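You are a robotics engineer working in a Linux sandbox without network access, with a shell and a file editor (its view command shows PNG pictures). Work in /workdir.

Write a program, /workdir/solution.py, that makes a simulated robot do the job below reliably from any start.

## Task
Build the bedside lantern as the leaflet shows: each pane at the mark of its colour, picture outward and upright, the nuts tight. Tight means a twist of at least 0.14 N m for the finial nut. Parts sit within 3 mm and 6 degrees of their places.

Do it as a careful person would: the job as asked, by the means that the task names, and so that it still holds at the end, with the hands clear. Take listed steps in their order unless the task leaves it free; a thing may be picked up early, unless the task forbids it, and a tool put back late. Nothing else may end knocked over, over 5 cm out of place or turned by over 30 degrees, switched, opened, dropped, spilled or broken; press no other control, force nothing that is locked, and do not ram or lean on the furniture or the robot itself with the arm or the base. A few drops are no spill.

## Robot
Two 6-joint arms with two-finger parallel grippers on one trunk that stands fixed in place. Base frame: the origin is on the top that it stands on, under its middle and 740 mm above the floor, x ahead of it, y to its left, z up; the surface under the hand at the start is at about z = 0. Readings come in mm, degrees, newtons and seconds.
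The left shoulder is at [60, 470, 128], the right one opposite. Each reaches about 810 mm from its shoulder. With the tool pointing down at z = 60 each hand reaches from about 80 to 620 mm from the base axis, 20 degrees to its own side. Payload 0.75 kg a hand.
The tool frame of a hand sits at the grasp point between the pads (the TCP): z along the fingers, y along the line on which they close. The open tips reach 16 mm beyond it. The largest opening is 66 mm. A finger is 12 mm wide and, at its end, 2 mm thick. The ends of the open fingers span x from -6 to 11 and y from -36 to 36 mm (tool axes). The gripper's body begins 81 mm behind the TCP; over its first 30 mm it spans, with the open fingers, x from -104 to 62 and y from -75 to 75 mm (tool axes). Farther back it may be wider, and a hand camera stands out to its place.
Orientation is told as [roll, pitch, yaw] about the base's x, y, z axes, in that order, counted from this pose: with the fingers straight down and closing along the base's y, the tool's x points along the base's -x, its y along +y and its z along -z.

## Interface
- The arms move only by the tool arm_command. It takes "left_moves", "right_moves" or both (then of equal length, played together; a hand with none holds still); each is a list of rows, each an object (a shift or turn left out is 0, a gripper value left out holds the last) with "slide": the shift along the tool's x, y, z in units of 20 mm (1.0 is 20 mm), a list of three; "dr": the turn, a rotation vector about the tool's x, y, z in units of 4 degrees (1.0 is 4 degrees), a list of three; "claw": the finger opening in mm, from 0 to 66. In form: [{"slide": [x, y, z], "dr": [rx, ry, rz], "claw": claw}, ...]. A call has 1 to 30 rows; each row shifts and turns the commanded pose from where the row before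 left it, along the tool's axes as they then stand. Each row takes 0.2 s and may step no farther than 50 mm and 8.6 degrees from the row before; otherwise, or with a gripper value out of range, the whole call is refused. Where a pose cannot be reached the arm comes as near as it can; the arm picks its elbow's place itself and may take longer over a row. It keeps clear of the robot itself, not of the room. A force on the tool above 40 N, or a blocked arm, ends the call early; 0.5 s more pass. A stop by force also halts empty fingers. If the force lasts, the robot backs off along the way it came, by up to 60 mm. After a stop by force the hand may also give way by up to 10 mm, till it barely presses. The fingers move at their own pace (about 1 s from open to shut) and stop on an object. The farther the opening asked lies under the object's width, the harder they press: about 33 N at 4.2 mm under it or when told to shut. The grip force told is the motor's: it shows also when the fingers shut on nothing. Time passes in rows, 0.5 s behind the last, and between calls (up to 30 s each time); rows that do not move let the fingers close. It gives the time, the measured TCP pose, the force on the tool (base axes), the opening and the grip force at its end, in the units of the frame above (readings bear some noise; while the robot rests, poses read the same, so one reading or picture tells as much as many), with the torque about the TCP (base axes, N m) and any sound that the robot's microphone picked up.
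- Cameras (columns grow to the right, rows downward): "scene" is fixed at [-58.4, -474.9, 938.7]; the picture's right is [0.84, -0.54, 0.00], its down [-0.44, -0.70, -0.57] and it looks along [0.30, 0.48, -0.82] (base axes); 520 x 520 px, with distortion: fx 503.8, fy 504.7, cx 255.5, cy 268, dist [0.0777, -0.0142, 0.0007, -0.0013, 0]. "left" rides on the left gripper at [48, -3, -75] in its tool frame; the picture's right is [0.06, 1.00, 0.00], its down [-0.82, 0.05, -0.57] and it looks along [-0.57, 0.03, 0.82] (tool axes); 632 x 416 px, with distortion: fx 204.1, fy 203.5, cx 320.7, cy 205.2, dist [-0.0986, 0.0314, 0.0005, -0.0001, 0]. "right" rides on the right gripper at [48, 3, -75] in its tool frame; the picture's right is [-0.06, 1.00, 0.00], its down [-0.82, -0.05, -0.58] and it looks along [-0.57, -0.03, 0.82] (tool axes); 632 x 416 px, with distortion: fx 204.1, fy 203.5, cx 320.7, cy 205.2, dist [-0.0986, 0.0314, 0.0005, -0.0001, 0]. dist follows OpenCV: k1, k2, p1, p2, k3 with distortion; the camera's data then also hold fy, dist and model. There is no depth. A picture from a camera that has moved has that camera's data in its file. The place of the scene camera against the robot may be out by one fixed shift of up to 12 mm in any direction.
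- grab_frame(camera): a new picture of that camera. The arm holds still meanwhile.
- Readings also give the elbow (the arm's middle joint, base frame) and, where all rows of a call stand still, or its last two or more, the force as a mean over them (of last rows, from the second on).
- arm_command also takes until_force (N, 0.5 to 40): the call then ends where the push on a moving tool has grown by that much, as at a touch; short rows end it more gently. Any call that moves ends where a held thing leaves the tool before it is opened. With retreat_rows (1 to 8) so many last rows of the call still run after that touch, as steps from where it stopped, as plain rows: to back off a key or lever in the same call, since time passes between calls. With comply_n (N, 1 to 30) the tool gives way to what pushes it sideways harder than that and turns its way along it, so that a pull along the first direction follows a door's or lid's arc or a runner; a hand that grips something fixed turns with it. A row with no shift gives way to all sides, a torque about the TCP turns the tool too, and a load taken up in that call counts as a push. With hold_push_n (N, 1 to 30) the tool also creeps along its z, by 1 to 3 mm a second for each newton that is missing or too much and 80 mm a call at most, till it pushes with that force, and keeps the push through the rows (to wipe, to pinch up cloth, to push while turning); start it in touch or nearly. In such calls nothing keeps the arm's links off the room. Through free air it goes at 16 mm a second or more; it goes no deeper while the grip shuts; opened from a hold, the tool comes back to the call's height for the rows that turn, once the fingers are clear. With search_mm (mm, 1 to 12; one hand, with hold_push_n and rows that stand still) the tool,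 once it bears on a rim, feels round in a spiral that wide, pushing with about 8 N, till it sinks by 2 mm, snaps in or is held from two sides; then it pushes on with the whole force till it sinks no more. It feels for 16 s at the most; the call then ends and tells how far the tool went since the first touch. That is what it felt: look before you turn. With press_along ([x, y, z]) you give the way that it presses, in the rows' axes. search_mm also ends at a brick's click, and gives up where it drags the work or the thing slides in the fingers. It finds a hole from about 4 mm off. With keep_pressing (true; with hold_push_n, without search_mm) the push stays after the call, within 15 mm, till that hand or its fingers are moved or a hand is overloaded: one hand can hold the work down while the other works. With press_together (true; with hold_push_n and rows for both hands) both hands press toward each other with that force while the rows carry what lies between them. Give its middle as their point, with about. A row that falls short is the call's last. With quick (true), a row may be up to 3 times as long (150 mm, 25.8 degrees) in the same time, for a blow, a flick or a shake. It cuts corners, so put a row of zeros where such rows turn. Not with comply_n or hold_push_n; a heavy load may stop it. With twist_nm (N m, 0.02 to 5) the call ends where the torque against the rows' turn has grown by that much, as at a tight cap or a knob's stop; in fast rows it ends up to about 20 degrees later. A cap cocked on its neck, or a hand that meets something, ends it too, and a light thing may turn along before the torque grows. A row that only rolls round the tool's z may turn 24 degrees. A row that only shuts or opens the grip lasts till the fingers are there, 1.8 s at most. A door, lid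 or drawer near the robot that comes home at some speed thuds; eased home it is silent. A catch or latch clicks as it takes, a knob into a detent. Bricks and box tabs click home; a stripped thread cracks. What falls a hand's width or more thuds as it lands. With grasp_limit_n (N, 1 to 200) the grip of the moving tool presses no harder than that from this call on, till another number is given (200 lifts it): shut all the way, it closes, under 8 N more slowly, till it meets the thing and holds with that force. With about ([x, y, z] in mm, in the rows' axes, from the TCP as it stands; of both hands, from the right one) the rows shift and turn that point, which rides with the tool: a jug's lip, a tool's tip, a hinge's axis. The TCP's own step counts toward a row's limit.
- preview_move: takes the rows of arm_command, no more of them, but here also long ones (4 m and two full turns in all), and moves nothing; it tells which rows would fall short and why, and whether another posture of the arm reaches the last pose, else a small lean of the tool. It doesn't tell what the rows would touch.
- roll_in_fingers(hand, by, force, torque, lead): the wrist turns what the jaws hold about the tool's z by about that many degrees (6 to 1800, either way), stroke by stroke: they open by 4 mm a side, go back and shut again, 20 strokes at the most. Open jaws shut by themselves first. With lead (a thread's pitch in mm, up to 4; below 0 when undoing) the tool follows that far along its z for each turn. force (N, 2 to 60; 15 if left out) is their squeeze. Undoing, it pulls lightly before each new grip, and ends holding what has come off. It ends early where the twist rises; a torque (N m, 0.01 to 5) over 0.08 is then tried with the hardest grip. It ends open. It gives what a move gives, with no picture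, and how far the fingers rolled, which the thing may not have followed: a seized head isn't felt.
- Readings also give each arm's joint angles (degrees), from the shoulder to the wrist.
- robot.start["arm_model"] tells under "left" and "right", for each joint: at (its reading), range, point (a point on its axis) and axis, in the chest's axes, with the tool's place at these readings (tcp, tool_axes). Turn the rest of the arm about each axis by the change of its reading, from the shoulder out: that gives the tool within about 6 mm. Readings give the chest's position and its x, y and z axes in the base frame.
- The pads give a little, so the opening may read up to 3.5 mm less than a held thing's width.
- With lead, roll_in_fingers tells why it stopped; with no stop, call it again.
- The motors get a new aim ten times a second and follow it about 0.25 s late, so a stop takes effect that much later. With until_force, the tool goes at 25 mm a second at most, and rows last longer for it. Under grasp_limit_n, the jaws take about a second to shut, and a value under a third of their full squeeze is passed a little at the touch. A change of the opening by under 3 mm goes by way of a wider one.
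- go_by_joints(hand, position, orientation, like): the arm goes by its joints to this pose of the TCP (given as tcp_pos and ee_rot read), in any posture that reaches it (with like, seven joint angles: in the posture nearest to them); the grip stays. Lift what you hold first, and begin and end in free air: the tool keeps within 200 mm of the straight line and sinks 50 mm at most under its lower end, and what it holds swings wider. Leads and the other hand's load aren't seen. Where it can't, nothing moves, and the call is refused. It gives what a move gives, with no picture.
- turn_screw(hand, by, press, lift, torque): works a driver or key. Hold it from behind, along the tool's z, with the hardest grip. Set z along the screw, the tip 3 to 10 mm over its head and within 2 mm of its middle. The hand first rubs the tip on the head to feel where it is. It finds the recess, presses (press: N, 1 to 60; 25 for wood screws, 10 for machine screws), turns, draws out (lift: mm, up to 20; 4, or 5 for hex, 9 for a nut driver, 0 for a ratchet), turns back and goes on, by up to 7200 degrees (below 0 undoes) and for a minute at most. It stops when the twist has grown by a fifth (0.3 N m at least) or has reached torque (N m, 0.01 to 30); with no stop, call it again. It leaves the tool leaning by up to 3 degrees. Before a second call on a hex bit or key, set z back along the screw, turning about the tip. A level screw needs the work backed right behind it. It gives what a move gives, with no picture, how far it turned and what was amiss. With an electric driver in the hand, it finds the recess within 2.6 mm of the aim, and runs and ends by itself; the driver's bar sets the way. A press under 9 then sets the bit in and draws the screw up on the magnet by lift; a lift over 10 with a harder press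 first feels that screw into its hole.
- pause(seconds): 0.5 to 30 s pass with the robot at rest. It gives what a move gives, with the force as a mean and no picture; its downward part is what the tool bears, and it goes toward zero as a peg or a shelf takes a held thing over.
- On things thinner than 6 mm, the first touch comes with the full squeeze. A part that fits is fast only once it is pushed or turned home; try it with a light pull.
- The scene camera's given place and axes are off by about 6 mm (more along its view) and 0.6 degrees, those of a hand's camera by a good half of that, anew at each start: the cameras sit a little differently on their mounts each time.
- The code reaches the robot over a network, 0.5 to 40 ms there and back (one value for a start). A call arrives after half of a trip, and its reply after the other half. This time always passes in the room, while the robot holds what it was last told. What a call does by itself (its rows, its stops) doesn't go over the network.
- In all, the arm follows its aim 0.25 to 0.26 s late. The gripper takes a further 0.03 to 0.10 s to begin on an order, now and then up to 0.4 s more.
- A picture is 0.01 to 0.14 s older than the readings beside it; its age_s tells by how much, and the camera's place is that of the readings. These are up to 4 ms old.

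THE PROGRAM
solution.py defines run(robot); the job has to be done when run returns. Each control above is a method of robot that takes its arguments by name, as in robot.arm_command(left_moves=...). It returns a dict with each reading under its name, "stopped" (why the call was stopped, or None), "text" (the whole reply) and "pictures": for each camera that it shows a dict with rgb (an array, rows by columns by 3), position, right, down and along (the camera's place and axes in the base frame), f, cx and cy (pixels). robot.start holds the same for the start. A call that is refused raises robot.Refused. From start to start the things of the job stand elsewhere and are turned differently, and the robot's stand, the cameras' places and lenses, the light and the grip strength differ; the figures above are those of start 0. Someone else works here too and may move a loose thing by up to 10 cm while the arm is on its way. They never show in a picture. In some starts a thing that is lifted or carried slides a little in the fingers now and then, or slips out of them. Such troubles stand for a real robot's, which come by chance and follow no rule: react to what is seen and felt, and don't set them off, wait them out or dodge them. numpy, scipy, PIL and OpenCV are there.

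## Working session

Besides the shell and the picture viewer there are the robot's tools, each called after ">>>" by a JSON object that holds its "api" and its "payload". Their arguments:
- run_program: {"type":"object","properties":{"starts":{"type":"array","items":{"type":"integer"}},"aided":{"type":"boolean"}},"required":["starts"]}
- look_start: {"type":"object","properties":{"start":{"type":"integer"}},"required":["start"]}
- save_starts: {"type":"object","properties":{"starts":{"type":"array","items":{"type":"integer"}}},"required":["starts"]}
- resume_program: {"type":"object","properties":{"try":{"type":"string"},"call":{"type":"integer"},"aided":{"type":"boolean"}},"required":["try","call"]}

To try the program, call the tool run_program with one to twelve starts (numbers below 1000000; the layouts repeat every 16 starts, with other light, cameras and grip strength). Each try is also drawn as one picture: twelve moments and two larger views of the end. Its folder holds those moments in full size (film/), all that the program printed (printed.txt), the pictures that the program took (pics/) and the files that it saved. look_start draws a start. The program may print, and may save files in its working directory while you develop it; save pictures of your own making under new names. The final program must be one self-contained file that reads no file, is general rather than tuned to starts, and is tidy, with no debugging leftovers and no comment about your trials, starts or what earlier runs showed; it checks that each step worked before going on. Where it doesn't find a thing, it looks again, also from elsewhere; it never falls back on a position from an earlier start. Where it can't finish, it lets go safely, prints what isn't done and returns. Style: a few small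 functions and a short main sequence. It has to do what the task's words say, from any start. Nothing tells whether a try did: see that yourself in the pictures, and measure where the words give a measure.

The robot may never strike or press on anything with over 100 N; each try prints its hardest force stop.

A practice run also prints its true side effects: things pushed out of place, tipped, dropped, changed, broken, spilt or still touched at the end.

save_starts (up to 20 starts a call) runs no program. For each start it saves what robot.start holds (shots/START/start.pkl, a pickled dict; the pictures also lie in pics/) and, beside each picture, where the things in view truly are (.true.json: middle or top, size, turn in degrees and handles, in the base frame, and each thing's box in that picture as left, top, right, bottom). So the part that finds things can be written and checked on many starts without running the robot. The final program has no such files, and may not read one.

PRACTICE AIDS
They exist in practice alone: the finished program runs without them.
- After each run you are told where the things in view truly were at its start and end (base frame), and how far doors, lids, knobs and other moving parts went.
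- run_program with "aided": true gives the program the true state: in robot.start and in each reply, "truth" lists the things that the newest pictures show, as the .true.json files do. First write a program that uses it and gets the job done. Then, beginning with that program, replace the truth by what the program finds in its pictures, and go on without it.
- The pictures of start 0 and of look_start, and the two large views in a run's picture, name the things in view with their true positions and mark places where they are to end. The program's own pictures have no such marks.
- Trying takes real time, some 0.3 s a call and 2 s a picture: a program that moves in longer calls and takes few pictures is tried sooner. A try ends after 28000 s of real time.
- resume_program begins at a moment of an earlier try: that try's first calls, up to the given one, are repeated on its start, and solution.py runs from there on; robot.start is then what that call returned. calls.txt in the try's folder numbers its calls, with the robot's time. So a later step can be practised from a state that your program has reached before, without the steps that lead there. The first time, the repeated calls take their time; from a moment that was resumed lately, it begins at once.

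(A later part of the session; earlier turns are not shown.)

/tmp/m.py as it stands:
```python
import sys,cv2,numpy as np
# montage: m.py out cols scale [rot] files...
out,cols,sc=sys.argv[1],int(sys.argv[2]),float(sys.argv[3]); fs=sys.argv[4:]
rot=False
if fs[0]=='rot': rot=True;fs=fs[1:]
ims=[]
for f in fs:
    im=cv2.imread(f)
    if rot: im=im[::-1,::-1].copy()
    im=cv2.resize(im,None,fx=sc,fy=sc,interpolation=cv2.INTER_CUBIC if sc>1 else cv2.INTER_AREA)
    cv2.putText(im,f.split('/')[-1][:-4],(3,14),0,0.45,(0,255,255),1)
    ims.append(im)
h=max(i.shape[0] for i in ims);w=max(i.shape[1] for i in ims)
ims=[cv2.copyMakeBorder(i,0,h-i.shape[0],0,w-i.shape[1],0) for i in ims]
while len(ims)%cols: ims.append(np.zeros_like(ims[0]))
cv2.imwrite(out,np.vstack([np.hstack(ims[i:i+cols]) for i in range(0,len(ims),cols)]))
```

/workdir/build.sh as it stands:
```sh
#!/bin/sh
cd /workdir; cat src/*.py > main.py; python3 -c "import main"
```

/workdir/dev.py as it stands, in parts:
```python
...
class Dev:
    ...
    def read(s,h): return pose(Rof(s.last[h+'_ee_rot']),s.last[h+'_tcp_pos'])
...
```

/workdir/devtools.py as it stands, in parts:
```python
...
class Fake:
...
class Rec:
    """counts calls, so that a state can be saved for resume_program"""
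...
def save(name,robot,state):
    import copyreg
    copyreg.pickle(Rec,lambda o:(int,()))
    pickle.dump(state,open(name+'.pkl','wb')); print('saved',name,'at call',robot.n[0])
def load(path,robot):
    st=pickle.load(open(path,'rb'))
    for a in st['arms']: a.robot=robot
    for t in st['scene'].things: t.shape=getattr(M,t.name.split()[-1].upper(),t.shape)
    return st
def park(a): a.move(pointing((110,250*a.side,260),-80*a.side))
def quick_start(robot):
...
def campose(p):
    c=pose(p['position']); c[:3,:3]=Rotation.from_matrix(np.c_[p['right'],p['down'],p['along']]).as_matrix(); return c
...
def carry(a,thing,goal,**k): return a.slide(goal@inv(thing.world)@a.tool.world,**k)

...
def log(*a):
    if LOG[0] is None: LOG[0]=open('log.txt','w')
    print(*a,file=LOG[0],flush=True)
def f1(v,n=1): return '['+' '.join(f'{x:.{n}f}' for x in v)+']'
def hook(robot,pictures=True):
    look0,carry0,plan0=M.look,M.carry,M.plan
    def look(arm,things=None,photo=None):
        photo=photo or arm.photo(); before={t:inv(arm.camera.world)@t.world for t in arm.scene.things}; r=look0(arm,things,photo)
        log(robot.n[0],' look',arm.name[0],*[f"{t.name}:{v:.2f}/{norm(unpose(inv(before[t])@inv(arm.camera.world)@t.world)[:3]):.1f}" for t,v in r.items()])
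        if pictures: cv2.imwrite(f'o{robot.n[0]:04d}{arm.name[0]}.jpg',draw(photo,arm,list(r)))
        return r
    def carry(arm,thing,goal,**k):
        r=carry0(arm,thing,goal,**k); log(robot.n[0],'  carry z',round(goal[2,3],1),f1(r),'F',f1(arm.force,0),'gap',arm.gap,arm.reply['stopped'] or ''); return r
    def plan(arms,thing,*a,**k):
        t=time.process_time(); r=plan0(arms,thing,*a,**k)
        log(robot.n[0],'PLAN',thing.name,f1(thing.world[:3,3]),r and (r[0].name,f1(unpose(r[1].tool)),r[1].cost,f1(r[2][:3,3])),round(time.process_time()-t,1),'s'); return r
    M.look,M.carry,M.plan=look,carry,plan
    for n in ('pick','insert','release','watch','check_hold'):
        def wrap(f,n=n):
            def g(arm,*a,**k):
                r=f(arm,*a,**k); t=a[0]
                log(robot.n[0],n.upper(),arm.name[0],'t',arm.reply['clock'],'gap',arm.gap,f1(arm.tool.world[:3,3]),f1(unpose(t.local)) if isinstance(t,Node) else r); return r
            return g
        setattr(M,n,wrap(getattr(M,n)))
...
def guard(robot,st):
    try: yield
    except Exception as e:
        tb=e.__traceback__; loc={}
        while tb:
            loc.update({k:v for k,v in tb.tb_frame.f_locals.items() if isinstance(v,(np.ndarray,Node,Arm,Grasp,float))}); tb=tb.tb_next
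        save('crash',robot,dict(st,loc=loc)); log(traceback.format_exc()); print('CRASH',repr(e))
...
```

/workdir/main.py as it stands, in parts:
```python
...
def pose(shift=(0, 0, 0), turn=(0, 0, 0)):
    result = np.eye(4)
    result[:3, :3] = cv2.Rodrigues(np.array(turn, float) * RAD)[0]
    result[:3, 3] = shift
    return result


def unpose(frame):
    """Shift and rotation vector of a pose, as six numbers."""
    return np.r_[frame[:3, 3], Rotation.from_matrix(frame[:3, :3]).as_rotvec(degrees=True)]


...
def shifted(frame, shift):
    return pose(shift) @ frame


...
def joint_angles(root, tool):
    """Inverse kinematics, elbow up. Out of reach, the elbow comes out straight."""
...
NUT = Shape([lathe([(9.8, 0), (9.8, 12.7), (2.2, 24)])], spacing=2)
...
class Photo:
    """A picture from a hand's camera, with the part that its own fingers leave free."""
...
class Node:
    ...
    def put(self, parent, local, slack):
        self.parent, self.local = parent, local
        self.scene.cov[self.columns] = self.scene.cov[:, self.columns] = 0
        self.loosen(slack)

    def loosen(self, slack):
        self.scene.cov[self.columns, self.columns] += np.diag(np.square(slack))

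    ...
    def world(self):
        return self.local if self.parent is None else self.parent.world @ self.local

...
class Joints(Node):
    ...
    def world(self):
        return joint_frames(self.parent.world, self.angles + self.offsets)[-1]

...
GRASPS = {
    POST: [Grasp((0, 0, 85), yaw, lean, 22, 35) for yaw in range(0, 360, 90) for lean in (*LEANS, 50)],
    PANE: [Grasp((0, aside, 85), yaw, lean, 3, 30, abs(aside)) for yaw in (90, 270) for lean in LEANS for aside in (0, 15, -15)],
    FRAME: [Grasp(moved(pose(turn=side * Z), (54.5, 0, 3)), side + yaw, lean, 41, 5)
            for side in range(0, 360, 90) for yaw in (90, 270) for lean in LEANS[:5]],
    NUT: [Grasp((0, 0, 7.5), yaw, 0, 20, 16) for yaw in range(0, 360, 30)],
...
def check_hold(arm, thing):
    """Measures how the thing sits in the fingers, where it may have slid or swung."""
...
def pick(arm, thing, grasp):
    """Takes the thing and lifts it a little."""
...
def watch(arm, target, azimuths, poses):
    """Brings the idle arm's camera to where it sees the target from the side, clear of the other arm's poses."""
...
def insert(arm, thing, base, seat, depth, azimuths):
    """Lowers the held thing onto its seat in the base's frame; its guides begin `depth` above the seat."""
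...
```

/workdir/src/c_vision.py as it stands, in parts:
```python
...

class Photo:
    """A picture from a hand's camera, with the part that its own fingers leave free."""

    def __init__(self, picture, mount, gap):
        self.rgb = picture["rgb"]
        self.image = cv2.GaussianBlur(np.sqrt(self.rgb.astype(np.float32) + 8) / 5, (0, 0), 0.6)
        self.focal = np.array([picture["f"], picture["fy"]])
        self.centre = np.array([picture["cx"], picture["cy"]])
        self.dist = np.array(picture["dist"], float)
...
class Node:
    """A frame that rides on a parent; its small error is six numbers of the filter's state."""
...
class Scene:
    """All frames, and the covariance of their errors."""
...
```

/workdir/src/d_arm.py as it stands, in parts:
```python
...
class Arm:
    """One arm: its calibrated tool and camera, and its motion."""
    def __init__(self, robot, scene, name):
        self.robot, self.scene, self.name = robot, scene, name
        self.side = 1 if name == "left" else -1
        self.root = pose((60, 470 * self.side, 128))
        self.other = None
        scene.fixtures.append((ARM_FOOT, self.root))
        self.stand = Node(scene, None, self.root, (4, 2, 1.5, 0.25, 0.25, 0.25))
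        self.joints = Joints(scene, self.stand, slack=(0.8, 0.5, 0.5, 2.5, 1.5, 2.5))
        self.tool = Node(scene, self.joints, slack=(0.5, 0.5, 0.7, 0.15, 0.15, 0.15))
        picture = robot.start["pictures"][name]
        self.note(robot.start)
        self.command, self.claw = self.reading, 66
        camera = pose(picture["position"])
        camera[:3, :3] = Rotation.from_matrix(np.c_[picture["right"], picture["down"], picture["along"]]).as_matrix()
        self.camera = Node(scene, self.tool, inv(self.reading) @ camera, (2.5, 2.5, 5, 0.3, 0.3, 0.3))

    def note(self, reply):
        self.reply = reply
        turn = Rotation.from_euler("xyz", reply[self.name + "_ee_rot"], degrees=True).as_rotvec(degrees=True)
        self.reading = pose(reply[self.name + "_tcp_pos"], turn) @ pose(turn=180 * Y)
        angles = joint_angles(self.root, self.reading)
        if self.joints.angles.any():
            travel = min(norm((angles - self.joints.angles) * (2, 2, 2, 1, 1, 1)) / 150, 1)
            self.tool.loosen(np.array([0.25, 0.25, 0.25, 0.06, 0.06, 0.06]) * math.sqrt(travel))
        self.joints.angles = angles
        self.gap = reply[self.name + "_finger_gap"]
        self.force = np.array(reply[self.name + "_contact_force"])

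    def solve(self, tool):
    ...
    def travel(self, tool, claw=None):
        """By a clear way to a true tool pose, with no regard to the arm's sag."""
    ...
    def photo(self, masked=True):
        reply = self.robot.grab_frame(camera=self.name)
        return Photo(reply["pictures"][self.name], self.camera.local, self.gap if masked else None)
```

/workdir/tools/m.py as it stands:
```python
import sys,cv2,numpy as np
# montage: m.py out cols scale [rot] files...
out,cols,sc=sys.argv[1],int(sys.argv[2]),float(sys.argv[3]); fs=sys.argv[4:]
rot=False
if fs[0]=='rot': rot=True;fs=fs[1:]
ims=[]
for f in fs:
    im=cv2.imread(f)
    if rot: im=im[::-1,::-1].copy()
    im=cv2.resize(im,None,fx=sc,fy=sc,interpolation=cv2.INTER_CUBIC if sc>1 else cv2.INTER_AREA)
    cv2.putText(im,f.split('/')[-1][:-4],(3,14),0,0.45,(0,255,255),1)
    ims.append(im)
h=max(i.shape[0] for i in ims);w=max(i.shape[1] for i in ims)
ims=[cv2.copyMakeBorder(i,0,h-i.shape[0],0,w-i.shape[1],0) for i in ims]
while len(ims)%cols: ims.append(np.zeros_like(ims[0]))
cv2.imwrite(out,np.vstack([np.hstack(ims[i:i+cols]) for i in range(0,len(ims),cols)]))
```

```bash
cd /workdir/runs/023_start2 && head -64 log.txt | cut -c1-130; python3 ../../tools/m.py /tmp/m.png 2 0.6 o0272l.jpg o0273r.jpg o0308l.jpg o0309r.jpg;ls o02*
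```

```text
251  look r base:0.80/2.3 post:0.87/2.2 pane:0.53/2.3 post:0.90/2.1 post:0.87/2.3 post:0.82/2.4 pane:0.37/0.1 pane:0.65/0.2 pane:0
252  look l base:0.58/1.2 pane:0.22/1.0 post:0.45/1.1 post:0.38/1.2 post:0.94/1.1 post:0.69/1.2 nut:0.93/0.3
252 PLAN pane [324.9 354.9 9.1] ('left', '[0.0 0.9 96.4 116.4 116.4 -20.5]', 20, '[318.0 13.9 30.5]') 0.0 s
254  look l pane:0.93/0.1 pane:0.40/0.9
257  look l pane:0.96/0.2
262  look l pane:0.95/0.2
262 CHECK_HOLD l t 261.3 gap 2.0 [321.3 354.8 142.6] [32.9 -0.4 91.0 -116.0 -115.6 20.8]
262 PICK l t 261.3 gap 2.0 [321.3 354.8 142.6] [32.9 -0.4 91.0 -116.0 -115.6 20.8]
264  look l pane:0.90/1.0
264 CHECK_HOLD l t 267.9 gap 2.0 [321.1 17.6 284.1] [33.8 0.2 95.9 -116.2 -116.1 21.0]
265 WATCH r t 269.9 gap 66.1 [407.0 -135.3 269.7] True
266  look l pane:0.91/0.1 base:0.82/1.3 pane:0.50/1.2 post:0.88/1.4 post:0.81/1.3
267  look r base:0.47/0.8 pane:0.89/1.2 post:0.34/0.7 pane:0.39/0.8 post:0.82/0.9 post:0.38/0.7 post:0.55/0.8
268   carry z 168.6 [0.3 0.1 -5.7 0.5 0.1 -0.1] F [2 -5 2] gap 2.0 
269   carry z 160.6 [0.3 0.2 -7.4 0.8 0.4 0.1] F [5 -8 4] gap 2.0 
270  look l pane:0.92/0.1 base:0.87/0.2 pane:0.50/0.3 post:0.83/0.2 post:0.81/0.2
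271  look r base:0.46/0.4 pane:0.80/0.5 post:0.37/0.3 pane:0.50/0.4 post:0.81/0.5 post:0.42/0.3 post:0.48/0.4
272   carry z 154.6 [-0.9 -0.1 -3.1 0.6 0.4 -0.4] F [6 -10 4] gap 2.0 
273   carry z 150.6 [-0.5 -0.3 1.1 -0.1 -0.0 -0.0] F [7 -10 4] gap 2.0 
274  look l pane:0.95/0.0 base:0.91/0.2 pane:0.50/0.2 post:0.94/0.1 post:0.83/0.2
275  look r base:0.50/0.3 pane:0.83/0.4 post:0.40/0.2 pane:0.52/0.3 post:0.81/0.3 post:0.42/0.2 post:0.42/0.3
276   carry z 148.7 [-0.7 -0.6 -0.2 -0.1 0.1 0.0] F [8 -12 3] gap 2.0 
277   carry z 144.7 [0.3 -0.7 1.8 -0.4 -0.2 0.1] F [7 -9 4] gap 2.0 
278   carry z 140.7 [0.5 -0.7 5.6 -0.5 -0.4 0.1] F [2 -2 2] gap 2.0 
279   carry z 176.7 [-0.1 2.1 2.4 -0.2 -0.6 -0.1] F [-6 7 -6] gap 2.0 
280  look l pane:0.91/0.4 base:0.86/0.2 pane:0.52/0.2 post:0.80/0.2 post:0.76/0.2
281  look r base:0.49/0.0 pane:0.91/1.0 post:0.41/0.1 pane:0.50/0.1 post:0.19/0.0 post:0.48/0.0 post:0.44/0.0
282   carry z 168.6 [0.6 -0.7 3.6 -0.0 -0.1 -0.1] F [-0 0 2] gap 2.0 
283   carry z 160.6 [0.0 0.1 -6.7 0.8 0.6 -0.1] F [4 -6 5] gap 2.0 
284  look l pane:0.94/0.1 base:0.91/0.2 pane:0.50/0.2 post:0.77/0.2 post:0.84/0.2
285  look r base:0.43/0.1 pane:0.87/0.4 post:0.43/0.1 pane:0.50/0.1 post:0.43/0.0 post:0.48/0.1 post:0.45/0.0
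286   carry z 154.6 [-0.7 -0.3 -7.0 0.5 0.5 -0.1] F [7 -10 4] gap 2.0 
287   carry z 150.6 [1.1 0.5 0.6 0.0 -0.1 0.2] F [7 -9 4] gap 2.0 
288  look l pane:0.92/0.1 base:0.84/0.1 pane:0.51/0.1 post:0.91/0.1 post:0.81/0.1
289  look r base:0.45/0.1 pane:0.88/0.2 post:0.38/0.1 pane:0.51/0.1 post:0.44/0.0 post:0.49/0.1 post:0.51/0.0
290   carry z 148.6 [-0.3 0.5 -0.3 0.0 0.1 0.3] F [6 -10 4] gap 2.0 
291   carry z 144.6 [0.1 -0.1 0.8 -0.1 -0.1 0.0] F [7 -9 4] gap 2.0 
292   carry z 140.6 [0.1 -0.1 4.4 -0.5 -0.3 0.1] F [4 -8 6] gap 2.0 
293   carry z 176.6 [-1.0 0.8 4.6 -0.7 -0.5 -0.5] F [-5 7 -6] gap 2.0 
294  look l pane:0.93/0.7 base:0.88/0.3 pane:0.50/0.3 post:0.84/0.3 post:0.76/0.3
295  look r base:0.43/0.0 pane:0.85/1.0 post:0.28/0.0 pane:0.21/0.0 post:0.31/0.0 post:0.47/0.1 post:0.55/0.1
296   carry z 168.6 [0.9 -0.2 3.5 -0.0 -0.2 -0.0] F [1 -0 2] gap 2.0 
297   carry z 160.6 [0.5 -0.2 -5.0 0.6 0.4 0.2] F [4 -5 3] gap 2.0 
298  look l pane:0.91/0.2 base:0.90/0.1 pane:0.50/0.1 post:0.85/0.1 post:0.78/0.1
299  look r base:0.41/0.0 pane:0.86/0.4 post:0.25/0.0 pane:0.22/0.0 post:0.22/0.0 post:0.46/0.0 post:0.54/0.0
300   carry z 154.6 [-0.7 0.1 -9.3 0.7 0.6 0.2] F [6 -10 4] gap 2.0 
301   carry z 150.6 [-0.6 -0.6 0.0 0.0 0.2 -0.3] F [5 -9 2] gap 2.0 
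302  look l pane:0.96/0.1 base:0.88/0.0 pane:0.51/0.0 post:0.86/0.0 post:0.79/0.0
303  look r base:0.38/0.0 pane:0.80/0.2 post:0.23/0.0 pane:0.19/0.0 post:0.22/0.0 post:0.43/0.0 post:0.61/0.0
304   carry z 148.6 [0.0 0.6 0.4 -0.1 -0.1 -0.0] F [6 -10 3] gap 2.0 
305   carry z 144.6 [0.4 -0.2 2.7 -0.3 -0.2 0.1] F [7 -10 5] gap 2.0 
306   carry z 140.6 [0.9 -0.7 6.9 -0.7 -0.5 0.3] F [4 -8 8] gap 2.0 
307   carry z 176.6 [-1.3 1.2 0.9 -0.3 -0.2 -0.3] F [-5 8 -5] gap 2.0 
308  look l pane:0.97/1.3 base:0.89/0.1 pane:0.52/0.1 post:0.86/0.1 post:0.79/0.1
309  look r base:0.45/0.0 pane:0.78/0.7 post:0.25/0.0 pane:0.19/0.0 post:0.19/0.0 post:0.41/0.0 post:0.64/0.0
310   carry z 168.6 [-0.1 -0.4 2.1 0.1 -0.2 -0.0] F [1 -2 3] gap 2.0 
311   carry z 160.6 [0.2 -0.6 -6.3 0.3 0.6 0.1] F [4 -6 4] gap 2.0 
312  look l pane:0.96/0.1 base:0.85/0.2 pane:0.50/0.2 post:0.78/0.2 post:0.80/0.2
313  look r base:0.49/0.0 pane:0.77/0.4 post:0.26/0.0 pane:0.15/0.0 post:0.17/0.0 post:0.40/0.0 post:0.69/0.0
314   carry z 154.6 [-0.0 -0.8 -5.7 0.5 0.8 0.1] F [6 -9 5] gap 2.0 
315   carry z 150.6 [1.6 1.2 -0.3 0.4 -0.1 0.2] F [7 -9 4] gap 2.0 
316  look l pane:0.93/0.1 base:0.88/0.1 pane:0.51/0.1 post:0.11/0.1 post:0.82/0.1 post:0.80/0.1
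317  look r base:0.48/0.0 pane:0.83/0.2 post:0.24/0.0 pane:0.18/0.0 post:0.15/0.0 post:0.36/0.0 post:0.67/0.0
318   carry z 148.6 [0.6 0.9 0.1 0.0 -0.2 -0.0] F [8 -10 3] gap 2.0 
o0251r.jpg
o0252l.jpg
o0254l.jpg
o0257l.jpg
o0262l.jpg
o0264l.jpg
o0266l.jpg
o0267r.jpg
o0270l.jpg
o0271r.jpg
o0274l.jpg
o0275r.jpg
o0280l.jpg
o0281r.jpg
o0284l.jpg
o0285r.jpg
o0288l.jpg
o0289r.jpg
o0294l.jpg
o0295r.jpg
o0298l.jpg
o0299r.jpg[ WARN:0@0.007] global loadsave.cpp:275 findDecoder imread_('o0272l.jpg'): can't open/read file: check file path/integrity
Traceback (most recent call last):
  File "/workdir/runs/023_start2/../../tools/m.py", line 10, in <module>
    im=cv2.resize(im,None,fx=sc,fy=sc,interpolation=cv2.INTER_CUBIC if sc>1 else cv2.INTER_AREA)
cv2.error: OpenCV(4.12.0) /io/opencv/modules/imgproc/src/resize.cpp:4208: error: (-215:Assertion failed) !ssize.empty() in function 'resize'
```

```bash
cd /workdir/runs/023_start2 && python3 ../../tools/m.py /tmp/m.png 2 0.6 o0251r.jpg o0274l.jpg o0275r.jpg o0303r.jpg
```

```text
(no output)
```

View /tmp/m.png

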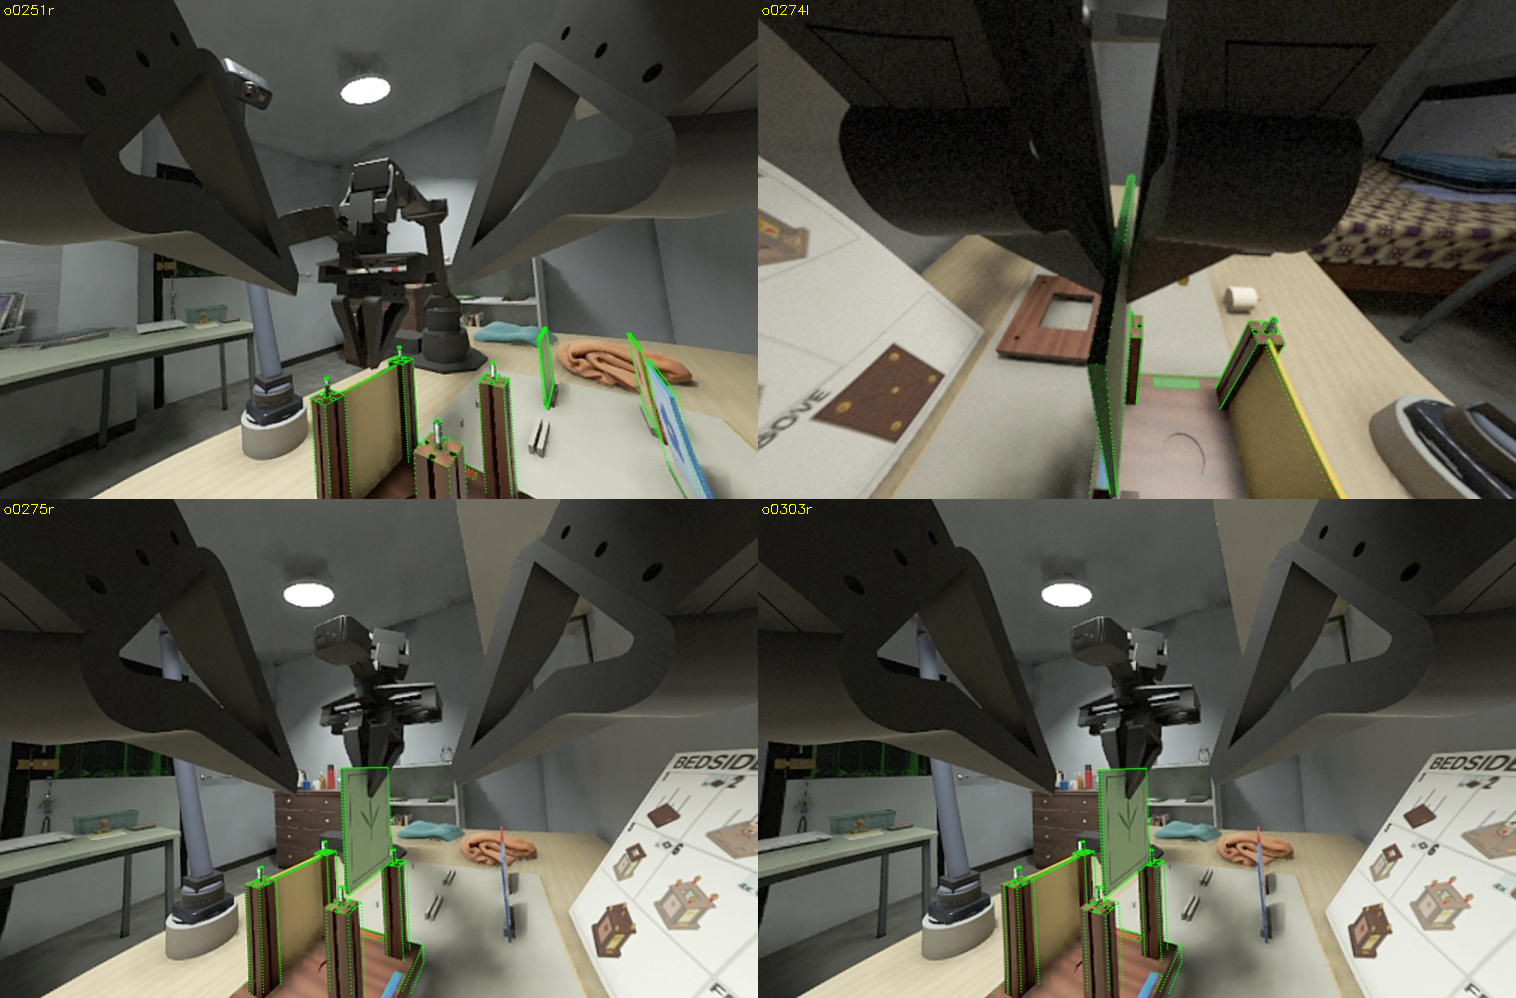

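```bash
cd /workdir/runs/020_start2 && ls pics | tail -24 | tr '\n' ' '; python3 - <<'E'
import json,glob
for f in sorted(glob.glob('pics/*right.json'))[-5:]:
    d=json.load(open(f)); print(f,d['position'],d['along'],d.get('age_s'))
for f in sorted(glob.glob('../023_start2/pics/*right.json'))[:7]:
    d=json.load(open(f)); print(f,d['position'],d['along'],d.get('age_s'))
E
```

```text
249_left.json 249_left.png 253_left.json 253_left.png 258_left.json 258_left.png 260_left.json 260_left.png 262_left.json 262_left.png 263_right.json 263_right.png 267_left.json 267_left.png 268_right.json 268_right.png 271_left.json 271_left.png 272_right.json 272_right.png 286_left.json 286_left.png 287_right.json 287_right.png pics/247_right.json [449.6, -163.2, 289.9] [-0.4462, 0.8778, 0.1743] 0.037
pics/263_right.json [397.4, -173.0, 265.2] [-0.6477, 0.7421, 0.1721] 0.036
pics/268_right.json [397.1, -173.2, 265.5] [-0.6485, 0.7417, 0.171] 0.029
pics/272_right.json [396.9, -173.3, 265.7] [-0.6488, 0.7415, 0.1708] 0.023
pics/287_right.json [395.5, -173.9, 267.5] [-0.6507, 0.74, 0.1699] 0.053
../023_start2/pics/289_right.json [395.8, -173.9, 267.4] [-0.6509, 0.7399, 0.17] 0.053
../023_start2/pics/290_right.json [395.8, -173.9, 267.4] [-0.6509, 0.7399, 0.17] 0.04
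../023_start2/pics/307_right.json [451.0, -218.0, 272.6] [-0.4469, 0.8778, 0.1726] 0.025
../023_start2/pics/311_right.json [451.3, -217.9, 272.8] [-0.4467, 0.8779, 0.1727] 0.027
../023_start2/pics/315_right.json [451.4, -217.8, 272.9] [-0.4465, 0.878, 0.1727] 0.05
../023_start2/pics/322_right.json [451.8, -217.6, 273.0] [-0.4461, 0.8781, 0.1732] 0.051
../023_start2/pics/326_right.json [451.9, -217.6, 273.0] [-0.4459, 0.8782, 0.1734] 0.028
```

```bash
cd /workdir && python3 - <<'E'
s=open('src/d_arm.py').read()
s=s.replace('''        reply = self.robot.grab_frame(camera=self.name)
        return Photo(reply["pictures"]''','''        self.note(self.robot.grab_frame(camera=self.name))
        return Photo(self.reply["pictures"]''')
open('src/d_arm.py','w').write(s)
s=open('devtools.py').read()
s=s.replace('''    M.look,M.carry,M.plan=look,carry,plan
''','''    M.look,M.carry,M.plan=look,carry,plan
    play0=M.Arm.play; J=open('joints.txt','w')
    def play(arm,path,*a,**k):
        a0,q0=arm.aim,arm.joints.angles; r=play0(arm,path,*a,**k)
        print(robot.n[0],arm.name[0],len(path),f"{arm.reply['clock']:.1f}",'d',f1(arm.aim-a0,2),'lead0',f1(a0-q0,2),'lead',f1(arm.aim-arm.joints.angles,2),'q',f1(arm.joints.angles,0),'F',f1(arm.force,0),file=J,flush=True); return r
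    M.Arm.play=play
''')
open('devtools.py','w').write(s)
E
./build.sh
```

```text
(no output)
```

>>> {"api": "resume_program", "payload": {"try": "020_start2", "call": 250, "aided": true}}

```text
start 2: the program ran to its end; ended at 247 s after 1 calls; force stops 0; side effects: none; picture: runs/024_start2/film.png
truly, at the start (base frame, mm): lantern base middle [261.0, 15.0, 86.0], turned -180.0 degrees; battery candle middle [130.0, -212.0, 19.0], turned -87.0 degrees; corner post middle [225.0, 190.0, 69.0], turned -90.0 degrees; corner post middle [225.0, 256.0, 69.0], turned -90.0 degrees; corner post middle [225.0, 322.0, 69.0], turned -90.0 degrees; corner post middle [225.0, 388.0, 69.0], turned -90.0 degrees; lantern pane middle [443.0, 355.0, 67.0], turned -90.0 degrees; lantern pane middle [325.0, 220.0, 67.0], turned -90.0 degrees; lantern pane middle [323.0, 355.0, 67.0], turned -90.0 degrees; lantern pane middle [443.0, 220.0, 67.0], turned -90.0 degrees; top frame middle [410.0, -155.0, 25.0], turned -90.0 degrees; lantern roof middle [399.0, -357.0, 28.0], turned -93.0 degrees; finial nut middle [229.0, -255.0, 21.0], turned -77.0 degrees; finial nut middle [297.0, -249.0, 21.0], turned -168.0 degrees; finial nut middle [411.0, -285.0, 21.0], turned 90.0 degrees; finial nut middle [469.0, -285.0, 21.0], turned 90.0 degrees
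truly, at the end (base frame, mm): lantern base middle [261.0, 14.0, 86.0], turned -180.0 degrees; battery candle middle [130.0, -212.0, 19.0], turned -87.0 degrees; corner post middle [206.0, 70.0, 87.0], turned -89.0 degrees; corner post middle [316.0, -41.0, 87.0], turned -178.0 degrees; corner post middle [207.0, -41.0, 87.0], turned -90.0 degrees; corner post middle [316.0, 70.0, 87.0], turned -89.0 degrees; lantern pane middle [442.0, 355.0, 67.0], turned -90.0 degrees; lantern pane middle [207.0, 13.0, 89.0], turned -90.0 degrees; lantern pane middle [323.0, 355.0, 67.0], turned -90.0 degrees; lantern pane middle [443.0, 220.0, 67.0], turned -90.0 degrees; top frame middle [410.0, -155.0, 25.0], turned -90.0 degrees; lantern roof middle [399.0, -357.0, 28.0], turned -93.0 degrees; finial nut middle [229.0, -255.0, 21.0], turned -77.0 degrees; finial nut middle [297.0, -249.0, 21.0], turned -168.0 degrees; finial nut middle [411.0, -285.0, 21.0], turned 90.0 degrees; finial nut middle [469.0, -285.0, 21.0], turned 90.0 degrees
saved crash at call 251
CRASH KeyError('right_ee_rot')
```

```bash
cd /workdir && python3 - <<'E'
s=open('src/d_arm.py').read()
s=s.replace('''        self.note(self.robot.grab_frame(camera=self.name))
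        return Photo(self.reply["pictures"][self.name], self''','''        picture = self.robot.grab_frame(camera=self.name)["pictures"][self.name]
        self.follow(camera_pose(picture) @ inv(self.mount))
        return Photo(picture, self''')
s=s.replace('''        camera = pose(picture["position"])
        camera[:3, :3] = Rotation.from_matrix(np.c_[picture["right"], picture["down"], picture["along"]]).as_matrix()
        self.camera = Node(scene, self.tool, inv(self.reading) @ camera, (2.5''','''        self.mount = inv(self.reading) @ camera_pose(picture)
        self.camera = Node(scene, self.tool, self.mount, (2.5''')
s=s.replace('''        self.reading = pose(reply[self.name + "_tcp_pos"], turn) @ pose(turn=180 * Y)
        angles = joint_angles(self.root, self.reading)
''','''        self.follow(pose(reply[self.name + "_tcp_pos"], turn) @ pose(turn=180 * Y))
        self.gap = reply[self.name + "_finger_gap"]
        self.force = np.array(reply[self.name + "_contact_force"])

    def follow(self, reading):
        angles = joint_angles(self.root, reading)
''')
s=s.replace('''        self.joints.angles = angles
        self.gap = reply[self.name + "_finger_gap"]
        self.force = np.array(reply[self.name + "_contact_force"])
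''','''        self.reading, self.joints.angles = reading, angles
''')
open('src/d_arm.py','w').write(s)
s=open('src/c_vision.py').read()
s=s.replace('''class Photo:''','''def camera_pose(picture):
    result = pose(picture["position"])
    result[:3, :3] = Rotation.from_matrix(np.c_[picture["right"], picture["down"], picture["along"]]).as_matrix()
    return result


class Photo:''')
open('src/c_vision.py','w').write(s)
s=open('devtools.py').read()
s=s.replace("    for a in st['arms']: a.robot=robot\n","""    for a in st['arms']:
        a.robot=robot
        if not hasattr(a,'mount'): s0=Fake(2).start; a.mount=inv(Arm(Fake(2),Scene(),a.name).reading)@campose(s0['pictures'][a.name])
""")
open('devtools.py','w').write(s)
E
./build.sh; python3 - <<'E'
import sys; sys.path.insert(0,'/workdir')
from devtools import *
for i in (0,2,5):
  for h in('left','right'): print(unpose(Arm(Fake(i),Scene(),h).mount))
E
```

```text
[ 47.84  -2.79 -74.22 -28.07 -26.42  83.54]
[ 47.96   3.11 -74.15 -26.88 -28.54  90.21]
[ 47.81  -2.59 -74.3  -28.09 -26.48  83.54]
[ 47.96   2.8  -74.33 -26.89 -28.52  90.17]
[ 47.87  -3.16 -74.33 -28.12 -26.42  83.76]
[ 48.19   2.9  -73.12 -26.94 -28.52  90.35]
```

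>>> {"api": "resume_program", "payload": {"try": "020_start2", "call": 250, "aided": true}}

```text
start 2: the program ran to its end; ended at 461 s after 200 calls; force stops 0; side effects: none; picture: runs/025_start2/film.png
truly, at the start (base frame, mm): lantern base middle [261.0, 15.0, 86.0], turned -180.0 degrees; battery candle middle [130.0, -212.0, 19.0], turned -87.0 degrees; corner post middle [225.0, 190.0, 69.0], turned -90.0 degrees; corner post middle [225.0, 256.0, 69.0], turned -90.0 degrees; corner post middle [225.0, 322.0, 69.0], turned -90.0 degrees; corner post middle [225.0, 388.0, 69.0], turned -90.0 degrees; lantern pane middle [443.0, 355.0, 67.0], turned -90.0 degrees; lantern pane middle [325.0, 220.0, 67.0], turned -90.0 degrees; lantern pane middle [323.0, 355.0, 67.0], turned -90.0 degrees; lantern pane middle [443.0, 220.0, 67.0], turned -90.0 degrees; top frame middle [410.0, -155.0, 25.0], turned -90.0 degrees; lantern roof middle [399.0, -357.0, 28.0], turned -93.0 degrees; finial nut middle [229.0, -255.0, 21.0], turned -77.0 degrees; finial nut middle [297.0, -249.0, 21.0], turned -168.0 degrees; finial nut middle [411.0, -285.0, 21.0], turned 90.0 degrees; finial nut middle [469.0, -285.0, 21.0], turned 90.0 degrees
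truly, at the end (base frame, mm): lantern base middle [261.0, 14.0, 86.0], turned -180.0 degrees; battery candle middle [130.0, -212.0, 19.0], turned -87.0 degrees; corner post middle [206.0, 69.0, 87.0], turned -89.0 degrees; corner post middle [317.0, -40.0, 87.0], turned 179.0 degrees; corner post middle [207.0, -41.0, 87.0], turned -89.0 degrees; corner post middle [316.0, 70.0, 87.0], turned -90.0 degrees; lantern pane middle [262.0, 70.0, 89.0], turned -180.0 degrees; lantern pane middle [207.0, 14.0, 89.0], turned -90.0 degrees; lantern pane middle [262.0, -41.0, 89.0], turned 0.0 degrees; lantern pane middle [317.0, 15.0, 89.0], turned 90.0 degrees; top frame middle [261.0, 15.0, 151.0], turned -180.0 degrees; lantern roof middle [399.0, -357.0, 28.0], turned -93.0 degrees; finial nut middle [229.0, -255.0, 21.0], turned -77.0 degrees; finial nut middle [297.0, -249.0, 21.0], turned -168.0 degrees; finial nut middle [411.0, -285.0, 21.0], turned 90.0 degrees; finial nut middle [469.0, -285.0, 21.0], turned 90.0 degrees
saved panes at call 411
saved frame at call 450
```

```bash
cd /workdir/runs/025_start2 && sed -n '/PLAN pane.*right/,/RELEASE/p' log.txt | cut -c1-130 | head -42;  sed -n '/PLAN frame/,$p' log.txt | cut -c1-130
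```

```text
289 PLAN pane [317.3 13.6 30.5] ('right', '[-0.0 -0.9 96.4 -116.4 116.4 20.5]', 20, '[261.7 -41.9 31.1]') 0.0 s
292  look r base:0.86/0.9 pane:0.96/0.8 pane:1.00/0.9 post:0.56/0.9 post:0.83/0.9 post:0.94/0.8 post:0.95/0.9 pane:0.54/0.7
295  look r base:0.87/0.4 pane:0.97/0.4 pane:1.00/0.5 post:0.53/0.4 post:0.93/0.4 post:0.89/0.3 post:0.95/0.4 pane:0.30/0.3
299   carry z 36.8 [-1.4 -1.2 -4.2 -0.4 0.3 0.0] F [-5 -6 -3] gap 2.0 
300   carry z 44.8 [-1.1 -0.1 -3.2 -0.4 0.3 0.0] F [-5 -4 -4] gap 2.0 
301   carry z 55.8 [-1.2 -0.4 -8.9 -0.5 0.5 0.1] F [-0 0 -5] gap 2.0 
302   carry z 75.8 [-0.5 -0.5 -2.3 -0.3 0.3 0.1] F [1 1 -4] gap 2.0 
303   carry z 100.8 [-0.1 -0.4 0.6 0.2 -0.1 0.1] F [1 1 -4] gap 2.0 
304   carry z 125.8 [0.4 -0.4 7.1 0.5 -0.6 -0.1] F [-3 -3 -5] gap 2.0 
305   carry z 150.8 [-0.3 0.3 9.0 0.8 -0.6 -0.0] F [-5 -9 -6] gap 2.0 
306   carry z 175.8 [0.3 -0.7 -0.2 -0.1 -0.1 0.1] F [-7 -10 -7] gap 2.0 
307  look r pane:0.95/0.1
307 CHECK_HOLD r t 308.6 gap 2.0 [317.8 10.8 268.8] [29.1 -0.0 88.5 117.0 -116.5 -20.2]
308  look r pane:0.97/0.0 base:0.90/0.6 pane:1.00/0.6 post:0.72/0.6 post:0.91/0.6 post:0.99/0.6 post:0.86/0.6 pane:0.68/0.6
310  look r pane:0.95/0.1
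310 CHECK_HOLD r t 312.7 gap 2.0 [261.0 -39.9 267.6] [29.5 0.0 88.8 116.8 -116.4 -20.3]
311 WATCH l t 317.3 gap 66.1 [396.2 82.1 270.3] True
312  look r pane:0.94/0.0 base:0.91/1.4 post:0.66/1.4 post:0.87/1.4 post:0.91/1.4 post:0.85/1.4
313  look l base:0.74/1.1 pane:0.67/1.1 post:0.78/1.0 pane:0.44/1.1 post:0.86/1.1 post:0.86/1.0 post:0.75/1.2
314   carry z 169.2 [-0.6 -0.8 -0.7 -0.0 -0.0 -0.2] F [3 11 3] gap 2.0 
315   carry z 161.2 [-0.8 -0.6 -0.1 0.0 -0.1 -0.1] F [3 11 4] gap 2.0 
316  look r pane:0.94/0.0 base:0.90/0.2 pane:1.00/0.2 post:0.62/0.2 post:0.90/0.2 post:0.92/0.2 post:0.87/0.3
317  look l base:0.82/0.2 pane:0.72/0.3 post:0.79/0.2 pane:0.44/0.2 post:0.85/0.2 post:0.87/0.2 post:0.76/0.2
318   carry z 155.1 [1.0 0.8 0.7 -0.0 -0.0 0.1] F [3 11 3] gap 2.0 
319   carry z 151.1 [0.8 0.8 -1.0 -0.0 -0.0 0.2] F [3 11 3] gap 2.0 
320  look r base:0.93/0.2 pane:0.94/0.0 pane:1.00/0.2 post:0.67/0.2 post:0.89/0.2 post:0.84/0.2 post:0.85/0.2
321  look l base:0.77/0.0 pane:0.70/0.1 post:0.79/0.0 pane:0.43/0.0 post:0.89/0.1 post:0.87/0.0 post:0.81/0.1
322   carry z 149.1 [0.8 0.3 1.0 -0.1 0.1 -0.2] F [2 3 -0] gap 2.0 
323   carry z 145.1 [-0.7 -0.4 1.6 0.0 0.3 -0.2] F [2 9 3] gap 2.0 
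324   carry z 141.1 [-0.8 -0.5 1.4 0.0 0.1 -0.0] F [2 7 3] gap 2.0 
325   carry z 117.1 [-0.2 0.3 -2.1 -0.0 -0.2 0.1] F [2 8 2] gap 2.0 
326   carry z 92.1 [-0.2 0.4 1.1 0.1 -0.1 -0.1] F [3 8 2] gap 2.0 
327   carry z 67.1 [-0.1 0.0 3.7 0.1 0.4 0.2] F [1 4 2] gap 2.0 
328   carry z 39.1 [-1.2 -0.3 6.3 0.1 0.7 0.0] F [-0 0 2] gap 2.0 
329   carry z 34.1 [-0.6 0.2 -0.8 -0.0 0.5 -0.2] F [-1 0 2] gap 2.0 
330   carry z 31.1 [0.6 1.1 -0.1 0.2 0.0 -0.2] F [-1 -3 1] gap 2.0 
331   carry z 29.1 [0.5 1.4 1.8 0.3 0.0 -0.1] F [-2 -3 6] gap 2.0 
331 INSERT r t 330.9 gap 2.0 [261.6 -43.0 124.3] [29.5 -0.0 88.6 116.8 -116.4 -20.3]
333 RELEASE r t 334.2 gap 14.8 [260.3 -42.9 171.9] [55.0 0.0 22.0 0.0 0.0 0.0]
416 PLAN frame [411.4 -155.8 20.5] ('right', '[54.5 3.0 14.0 -127.3 127.3 0.0]', 0, '[262.1 13.4 147.2]') 0.0 s
418  look r frame:0.85/0.8
421  look r frame:0.88/0.2
426  look r frame:0.93/0.0
426 CHECK_HOLD r t 439.8 gap 40.3 [462.4 -155.2 57.4] [3.3 54.5 11.7 -127.0 127.2 -0.6]
426 PICK r t 439.8 gap 40.3 [462.4 -155.2 57.4] [3.3 54.5 11.7 -127.0 127.2 -0.6]
428  look r frame:0.88/0.0
428 CHECK_HOLD r t 444.6 gap 40.3 [267.3 -40.4 201.2] [3.0 54.5 14.7 -126.9 126.8 0.0]
429 WATCH l t 448.1 gap 66.1 [181.4 107.5 265.9] True
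430  look r frame:0.90/0.0
431  look l frame:0.90/0.8 base:0.67/0.5 pane:0.94/0.5 pane:0.84/0.5 post:0.56/0.5 post:0.74/0.5 post:0.83/0.4
432   carry z 185.3 [-0.8 -0.3 -0.4 -0.1 -0.1 -0.3] F [4 11 2] gap 40.3 
433   carry z 177.3 [-0.1 1.0 0.5 0.0 0.0 -0.3] F [5 11 1] gap 40.3 
434  look r frame:0.90/0.0
435  look l frame:0.90/0.2 base:0.80/0.1 pane:0.84/0.2 pane:0.82/0.1 post:0.55/0.1 post:0.78/0.2 post:0.81/0.1
436   carry z 171.3 [0.4 -1.0 -1.1 -0.2 0.1 0.3] F [5 11 1] gap 40.3 
437   carry z 167.3 [0.5 -0.4 2.1 -0.2 0.1 0.0] F [1 2 -2] gap 40.3 
438  look r frame:0.90/0.0
439  look l frame:0.90/0.2 pane:0.98/0.2 post:0.76/0.1 post:0.84/0.1 post:0.88/0.2
440   carry z 165.3 [0.7 0.8 3.9 0.2 0.1 0.0] F [3 6 2] gap 40.3 
441   carry z 161.3 [-0.4 0.4 1.5 0.3 0.2 0.1] F [3 5 2] gap 40.3 
442   carry z 157.3 [-0.1 0.5 -0.2 0.3 0.3 -0.2] F [2 7 2] gap 40.3 
443   carry z 155.3 [0.9 -0.3 0.7 -0.0 -0.0 -0.2] F [-2 -2 -3] gap 40.3 
444   carry z 150.3 [-0.3 -0.4 3.6 0.2 0.3 0.2] F [1 3 2] gap 40.3 
445   carry z 147.3 [-0.5 -0.3 3.5 -0.1 0.2 -0.1] F [1 -1 1] gap 40.3 
446   carry z 145.3 [-0.2 -0.2 1.7 -0.0 0.2 -0.2] F [1 3 10] gap 40.3 
446 INSERT r t 457.6 gap 40.3 [265.5 -41.2 161.0] [3.0 54.5 14.7 -126.9 126.7 0.2]
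448 RELEASE r t 460.4 gap 53.2 [266.2 -42.6 192.9] [0.0 0.0 138.0 -0.0 -0.0 0.0]
449  look r frame:0.90/0.6 base:0.61/0.9 nut:0.98/0.6 nut:0.95/0.5
450  look l frame:0.79/0.3 base:0.64/0.7 post:0.98/0.7 post:1.00/0.6 nut:0.95/0.1
```

```bash
cd /workdir/runs/025_start2 && sed -n '1,26p' joints.txt | cut -c1-200
```

```text
253 l 25 253.2 d [35.84 -24.72 34.56 20.15 10.06 -147.12] lead0 [-0.16 -1.04 -0.51 -0.40 0.33 -0.06] lead [0.06 -0.63 0.16 0.39 0.49 -0.37] q [-36 5 98 17 87 -129] F [5 -4 0]
255 l 3 254.4 d [-0.46 -0.11 3.58 0.98 -3.56 -2.06] lead0 [0.01 -0.63 0.15 0.43 0.61 -0.42] lead [-0.31 -0.57 0.36 0.46 0.01 -0.42] q [-36 5 102 17 84 -131] F [4 -2 0]
256 l 3 255.6 d [-0.31 0.95 2.24 0.14 -3.39 -0.87] lead0 [-0.31 -0.57 0.36 0.46 0.01 -0.42] lead [-0.55 0.37 0.44 0.57 -0.01 -0.43] q [-36 5 104 17 81 -131] F [1 -0 3]
258 l 5 257.1 d [-0.35 3.18 4.14 0.63 -6.10 -2.02] lead0 [-0.58 0.28 0.50 0.55 0.06 -0.40] lead [-0.42 0.58 0.27 0.66 0.18 -0.68] q [-36 8 108 18 74 -133] F [0 0 3]
259 l 2 258.3 d [0.17 1.01 0.65 0.25 -1.39 -0.79] lead0 [-0.42 0.58 0.27 0.66 0.18 -0.68] lead [-0.31 0.44 0.32 0.46 0.13 -0.43] q [-36 9 109 18 73 -134] F [0 -1 4]
260 l 4 259.8 d [0.00 0.00 0.00 -0.00 0.00 0.00] lead0 [-0.31 0.44 0.32 0.46 0.13 -0.43] lead [-0.34 0.24 0.28 0.45 0.20 -0.29] q [-36 9 109 18 73 -134] F [-1 2 0]
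261 l 5 261.3 d [-0.03 -3.49 -5.37 -0.60 8.44 2.78] lead0 [-0.34 0.24 0.28 0.45 0.20 -0.29] lead [-0.34 -0.87 -0.14 0.43 0.31 -0.36] q [-36 7 104 18 81 -131] F [1 -0 -4]
263 l 28 268.0 d [-20.29 28.92 -64.62 -28.61 6.86 162.64] lead0 [-0.36 -0.86 -0.17 0.45 0.35 -0.36] lead [-0.20 -0.78 0.94 0.06 -0.60 0.23] q [-57 35 38 -10 89 31] F [4 -6 4]
265 r 5 269.9 d [-8.42 1.68 -2.56 0.95 -5.42 4.16] lead0 [0.38 -0.35 -0.75 -0.05 0.18 0.51] lead [0.34 0.37 -0.47 -0.15 -0.52 0.08] q [21 32 61 65 94 -98] F [-7 -4 -2]
268 l 2 271.0 d [-0.12 -1.20 4.03 -0.12 -2.64 0.65] lead0 [-0.16 -0.59 0.58 -0.11 -0.41 0.22] lead [-0.22 -1.42 0.65 -0.09 -0.55 0.30] q [-57 35 43 -10 86 31] F [6 -11 4]
269 l 1 271.7 d [-0.06 -1.30 2.39 -0.00 -1.94 0.42] lead0 [-0.22 -1.42 0.65 -0.09 -0.55 0.30] lead [-0.15 -1.59 0.88 -0.09 -0.66 0.10] q [-57 34 45 -10 85 32] F [7 -11 5]
272 l 1 272.6 d [0.13 -0.35 1.72 -0.21 -1.37 0.10] lead0 [-0.11 -1.44 0.67 -0.24 -0.54 0.12] lead [0.00 -1.56 0.73 -0.24 -0.58 -0.14] q [-57 33 47 -10 83 32] F [6 -10 4]
273 l 1 273.3 d [0.11 -0.29 1.11 -0.03 -0.90 -0.10] lead0 [0.00 -1.56 0.73 -0.24 -0.58 -0.14] lead [0.00 -1.34 0.32 -0.20 -0.16 -0.35] q [-57 33 48 -10 82 32] F [5 -10 4]
276 l 1 274.3 d [0.03 0.22 -0.06 -0.11 0.06 -0.07] lead0 [0.03 -1.20 0.04 -0.35 0.00 -0.32] lead [0.03 -1.07 0.11 -0.28 -0.01 -0.25] q [-57 33 48 -10 82 32] F [7 -11 3]
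277 l 1 275.0 d [0.00 -0.01 1.06 0.05 -0.85 0.23] lead0 [0.03 -1.07 0.11 -0.28 -0.01 -0.25] lead [-0.01 -1.10 0.20 -0.17 0.09 -0.06] q [-57 33 49 -11 81 32] F [6 -9 4]
278 l 1 275.7 d [-0.05 -0.16 1.07 0.09 -0.73 0.34] lead0 [-0.01 -1.10 0.20 -0.17 0.09 -0.06] lead [-0.01 -1.26 0.28 -0.17 0.05 0.26] q [-57 33 50 -10 80 32] F [7 -10 3]
279 l 3 276.8 d [0.01 -0.62 5.39 -0.19 -4.81 1.25] lead0 [-0.01 -1.26 0.28 -0.17 0.05 0.26] lead [0.01 -1.47 0.83 -0.08 -0.60 0.10] q [-57 32 55 -11 76 34] F [5 -10 2]
280 l 4 278.1 d [0.03 -0.19 5.31 -0.18 -5.33 0.80] lead0 [0.01 -1.47 0.83 -0.08 -0.60 0.10] lead [0.06 -1.55 0.84 -0.28 -0.63 -0.10] q [-57 32 60 -11 71 35] F [6 -9 2]
281 l 4 279.4 d [0.05 0.36 4.12 -0.56 -4.49 0.76] lead0 [0.06 -1.55 0.84 -0.28 -0.63 -0.10] lead [-0.01 -1.13 0.94 -0.27 -0.81 0.11] q [-57 32 64 -11 66 35] F [5 -7 2]
282 l 4 280.8 d [-0.06 1.37 4.04 -0.46 -4.96 1.32] lead0 [-0.01 -1.13 0.94 -0.27 -0.81 0.11] lead [-0.01 0.23 0.40 -0.18 -0.23 0.25] q [-57 32 69 -12 61 36] F [-0 -1 3]
283 l 3 281.9 d [0.00 1.57 0.10 -0.01 -0.25 0.34] lead0 [-0.01 0.23 0.40 -0.18 -0.23 0.25] lead [-0.02 0.36 0.11 -0.07 0.13 -0.21] q [-57 34 69 -12 60 37] F [0 -1 2]
284 l 1 282.6 d [-0.02 0.27 0.08 0.05 -0.14 -0.34] lead0 [-0.02 0.36 0.11 -0.07 0.13 -0.21] lead [-0.06 0.41 0.11 -0.15 0.14 -0.18] q [-57 34 69 -12 60 37] F [-0 1 4]
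285 l 1 283.3 d [-0.04 0.14 0.25 -0.12 -0.32 0.11] lead0 [-0.06 0.41 0.11 -0.15 0.14 -0.18] lead [-0.17 0.47 0.43 -0.05 -0.18 -0.05] q [-57 34 69 -12 60 37] F [-1 2 5]
286 l 3 285.1 d [0.00 -0.00 0.00 -0.00 -0.00 0.00] lead0 [-0.17 0.47 0.43 -0.05 -0.18 -0.05] lead [-0.16 0.45 0.47 -0.03 -0.34 -0.06] q [-57 34 69 -12 60 37] F [-1 3 -1]
287 l 7 287.0 d [-0.03 -1.77 -9.77 1.04 11.29 -2.59] lead0 [-0.16 0.45 0.47 -0.03 -0.34 -0.06] lead [-0.17 -1.24 -0.16 -0.13 0.16 -0.19] q [-57 34 60 -11 71 34] F [0 0 -4]
290 l 13 290.4 d [-7.03 -50.94 38.84 11.45 28.22 -36.26] lead0 [-0.13 -1.17 -0.32 -0.25 0.32 -0.16] lead [-0.42 -0.16 0.01 -0.11 0.60 -0.70] q [-63 -18 99 1 99 -2] F [3 -3 1]
```

```bash
cd /workdir && cat > solution.py <<'E'
import sys; sys.path.insert(0,'/workdir')
from devtools import *
def run(robot):
  robot=Rec(robot); robot.n[0]=450; st=load('/workdir/runs/025_start2/frame.pkl',robot); L,R=st['arms']; W=st['W']; sc=st['scene']; base=W['base'][0]; hook(robot)
  with guard(robot,st):
    nut=min(W['nut'],key=lambda t:norm(t.world[:2,3]-(297,-249)))
    seat=min((pose(turn=90*k*Z)@pose((55,55,154)) for k in range(4)),key=lambda s:norm((base.world@s)[:2,3]-(207,-41)))
    arm,grasp,goal=M.plan([R],nut,[base.world@seat@pose(turn=30*j*Z) for j in range(12)],GRASPS[NUT],35); seat=inv(base.world)@goal
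    M.pick(arm,nut,grasp)
    above=lambda h: base.world@shifted(seat,h*Z)
    arm.travel(above(35)@inv(nut.local)); M.check_hold(arm,nut)
    M.watch(L,above(5)[:3,3],(-45,-60,-90,-120),[above(h)@inv(nut.local) for h in (0,35)])
    def obs():
        for v in (R,L): M.look(v,[base,W['frame'][0],nut])
    obs()
    for h in (22,14,8,4,2):
        M.carry(arm,nut,above(h))
        if h in (14,4): obs()
    save('hover',robot,dict(st,nut=nut,seat=seat))
    for h in (-1,-3,-5,-6):
        M.carry(arm,nut,above(h)); obs()
    save('on',robot,dict(st,nut=nut,seat=seat))
    for by in (180,360):
        r=robot.roll_in_fingers(hand='right',by=by,force=15,lead=0.8); log(r['text']); R.note(r); R.command=R.reading
        if nut.parent is R.tool: nut.put(base,inv(base.world)@nut.world,(1,1,2,2,2,1))
        nut.loosen((.5,.5,1,1,1,0)); obs(); log('nut',f1(unpose(inv(base.world@seat)@nut.world)),'tool',f1(unpose(inv(base.world@seat)@R.tool.world)))
E
```

```text
(no output)
```

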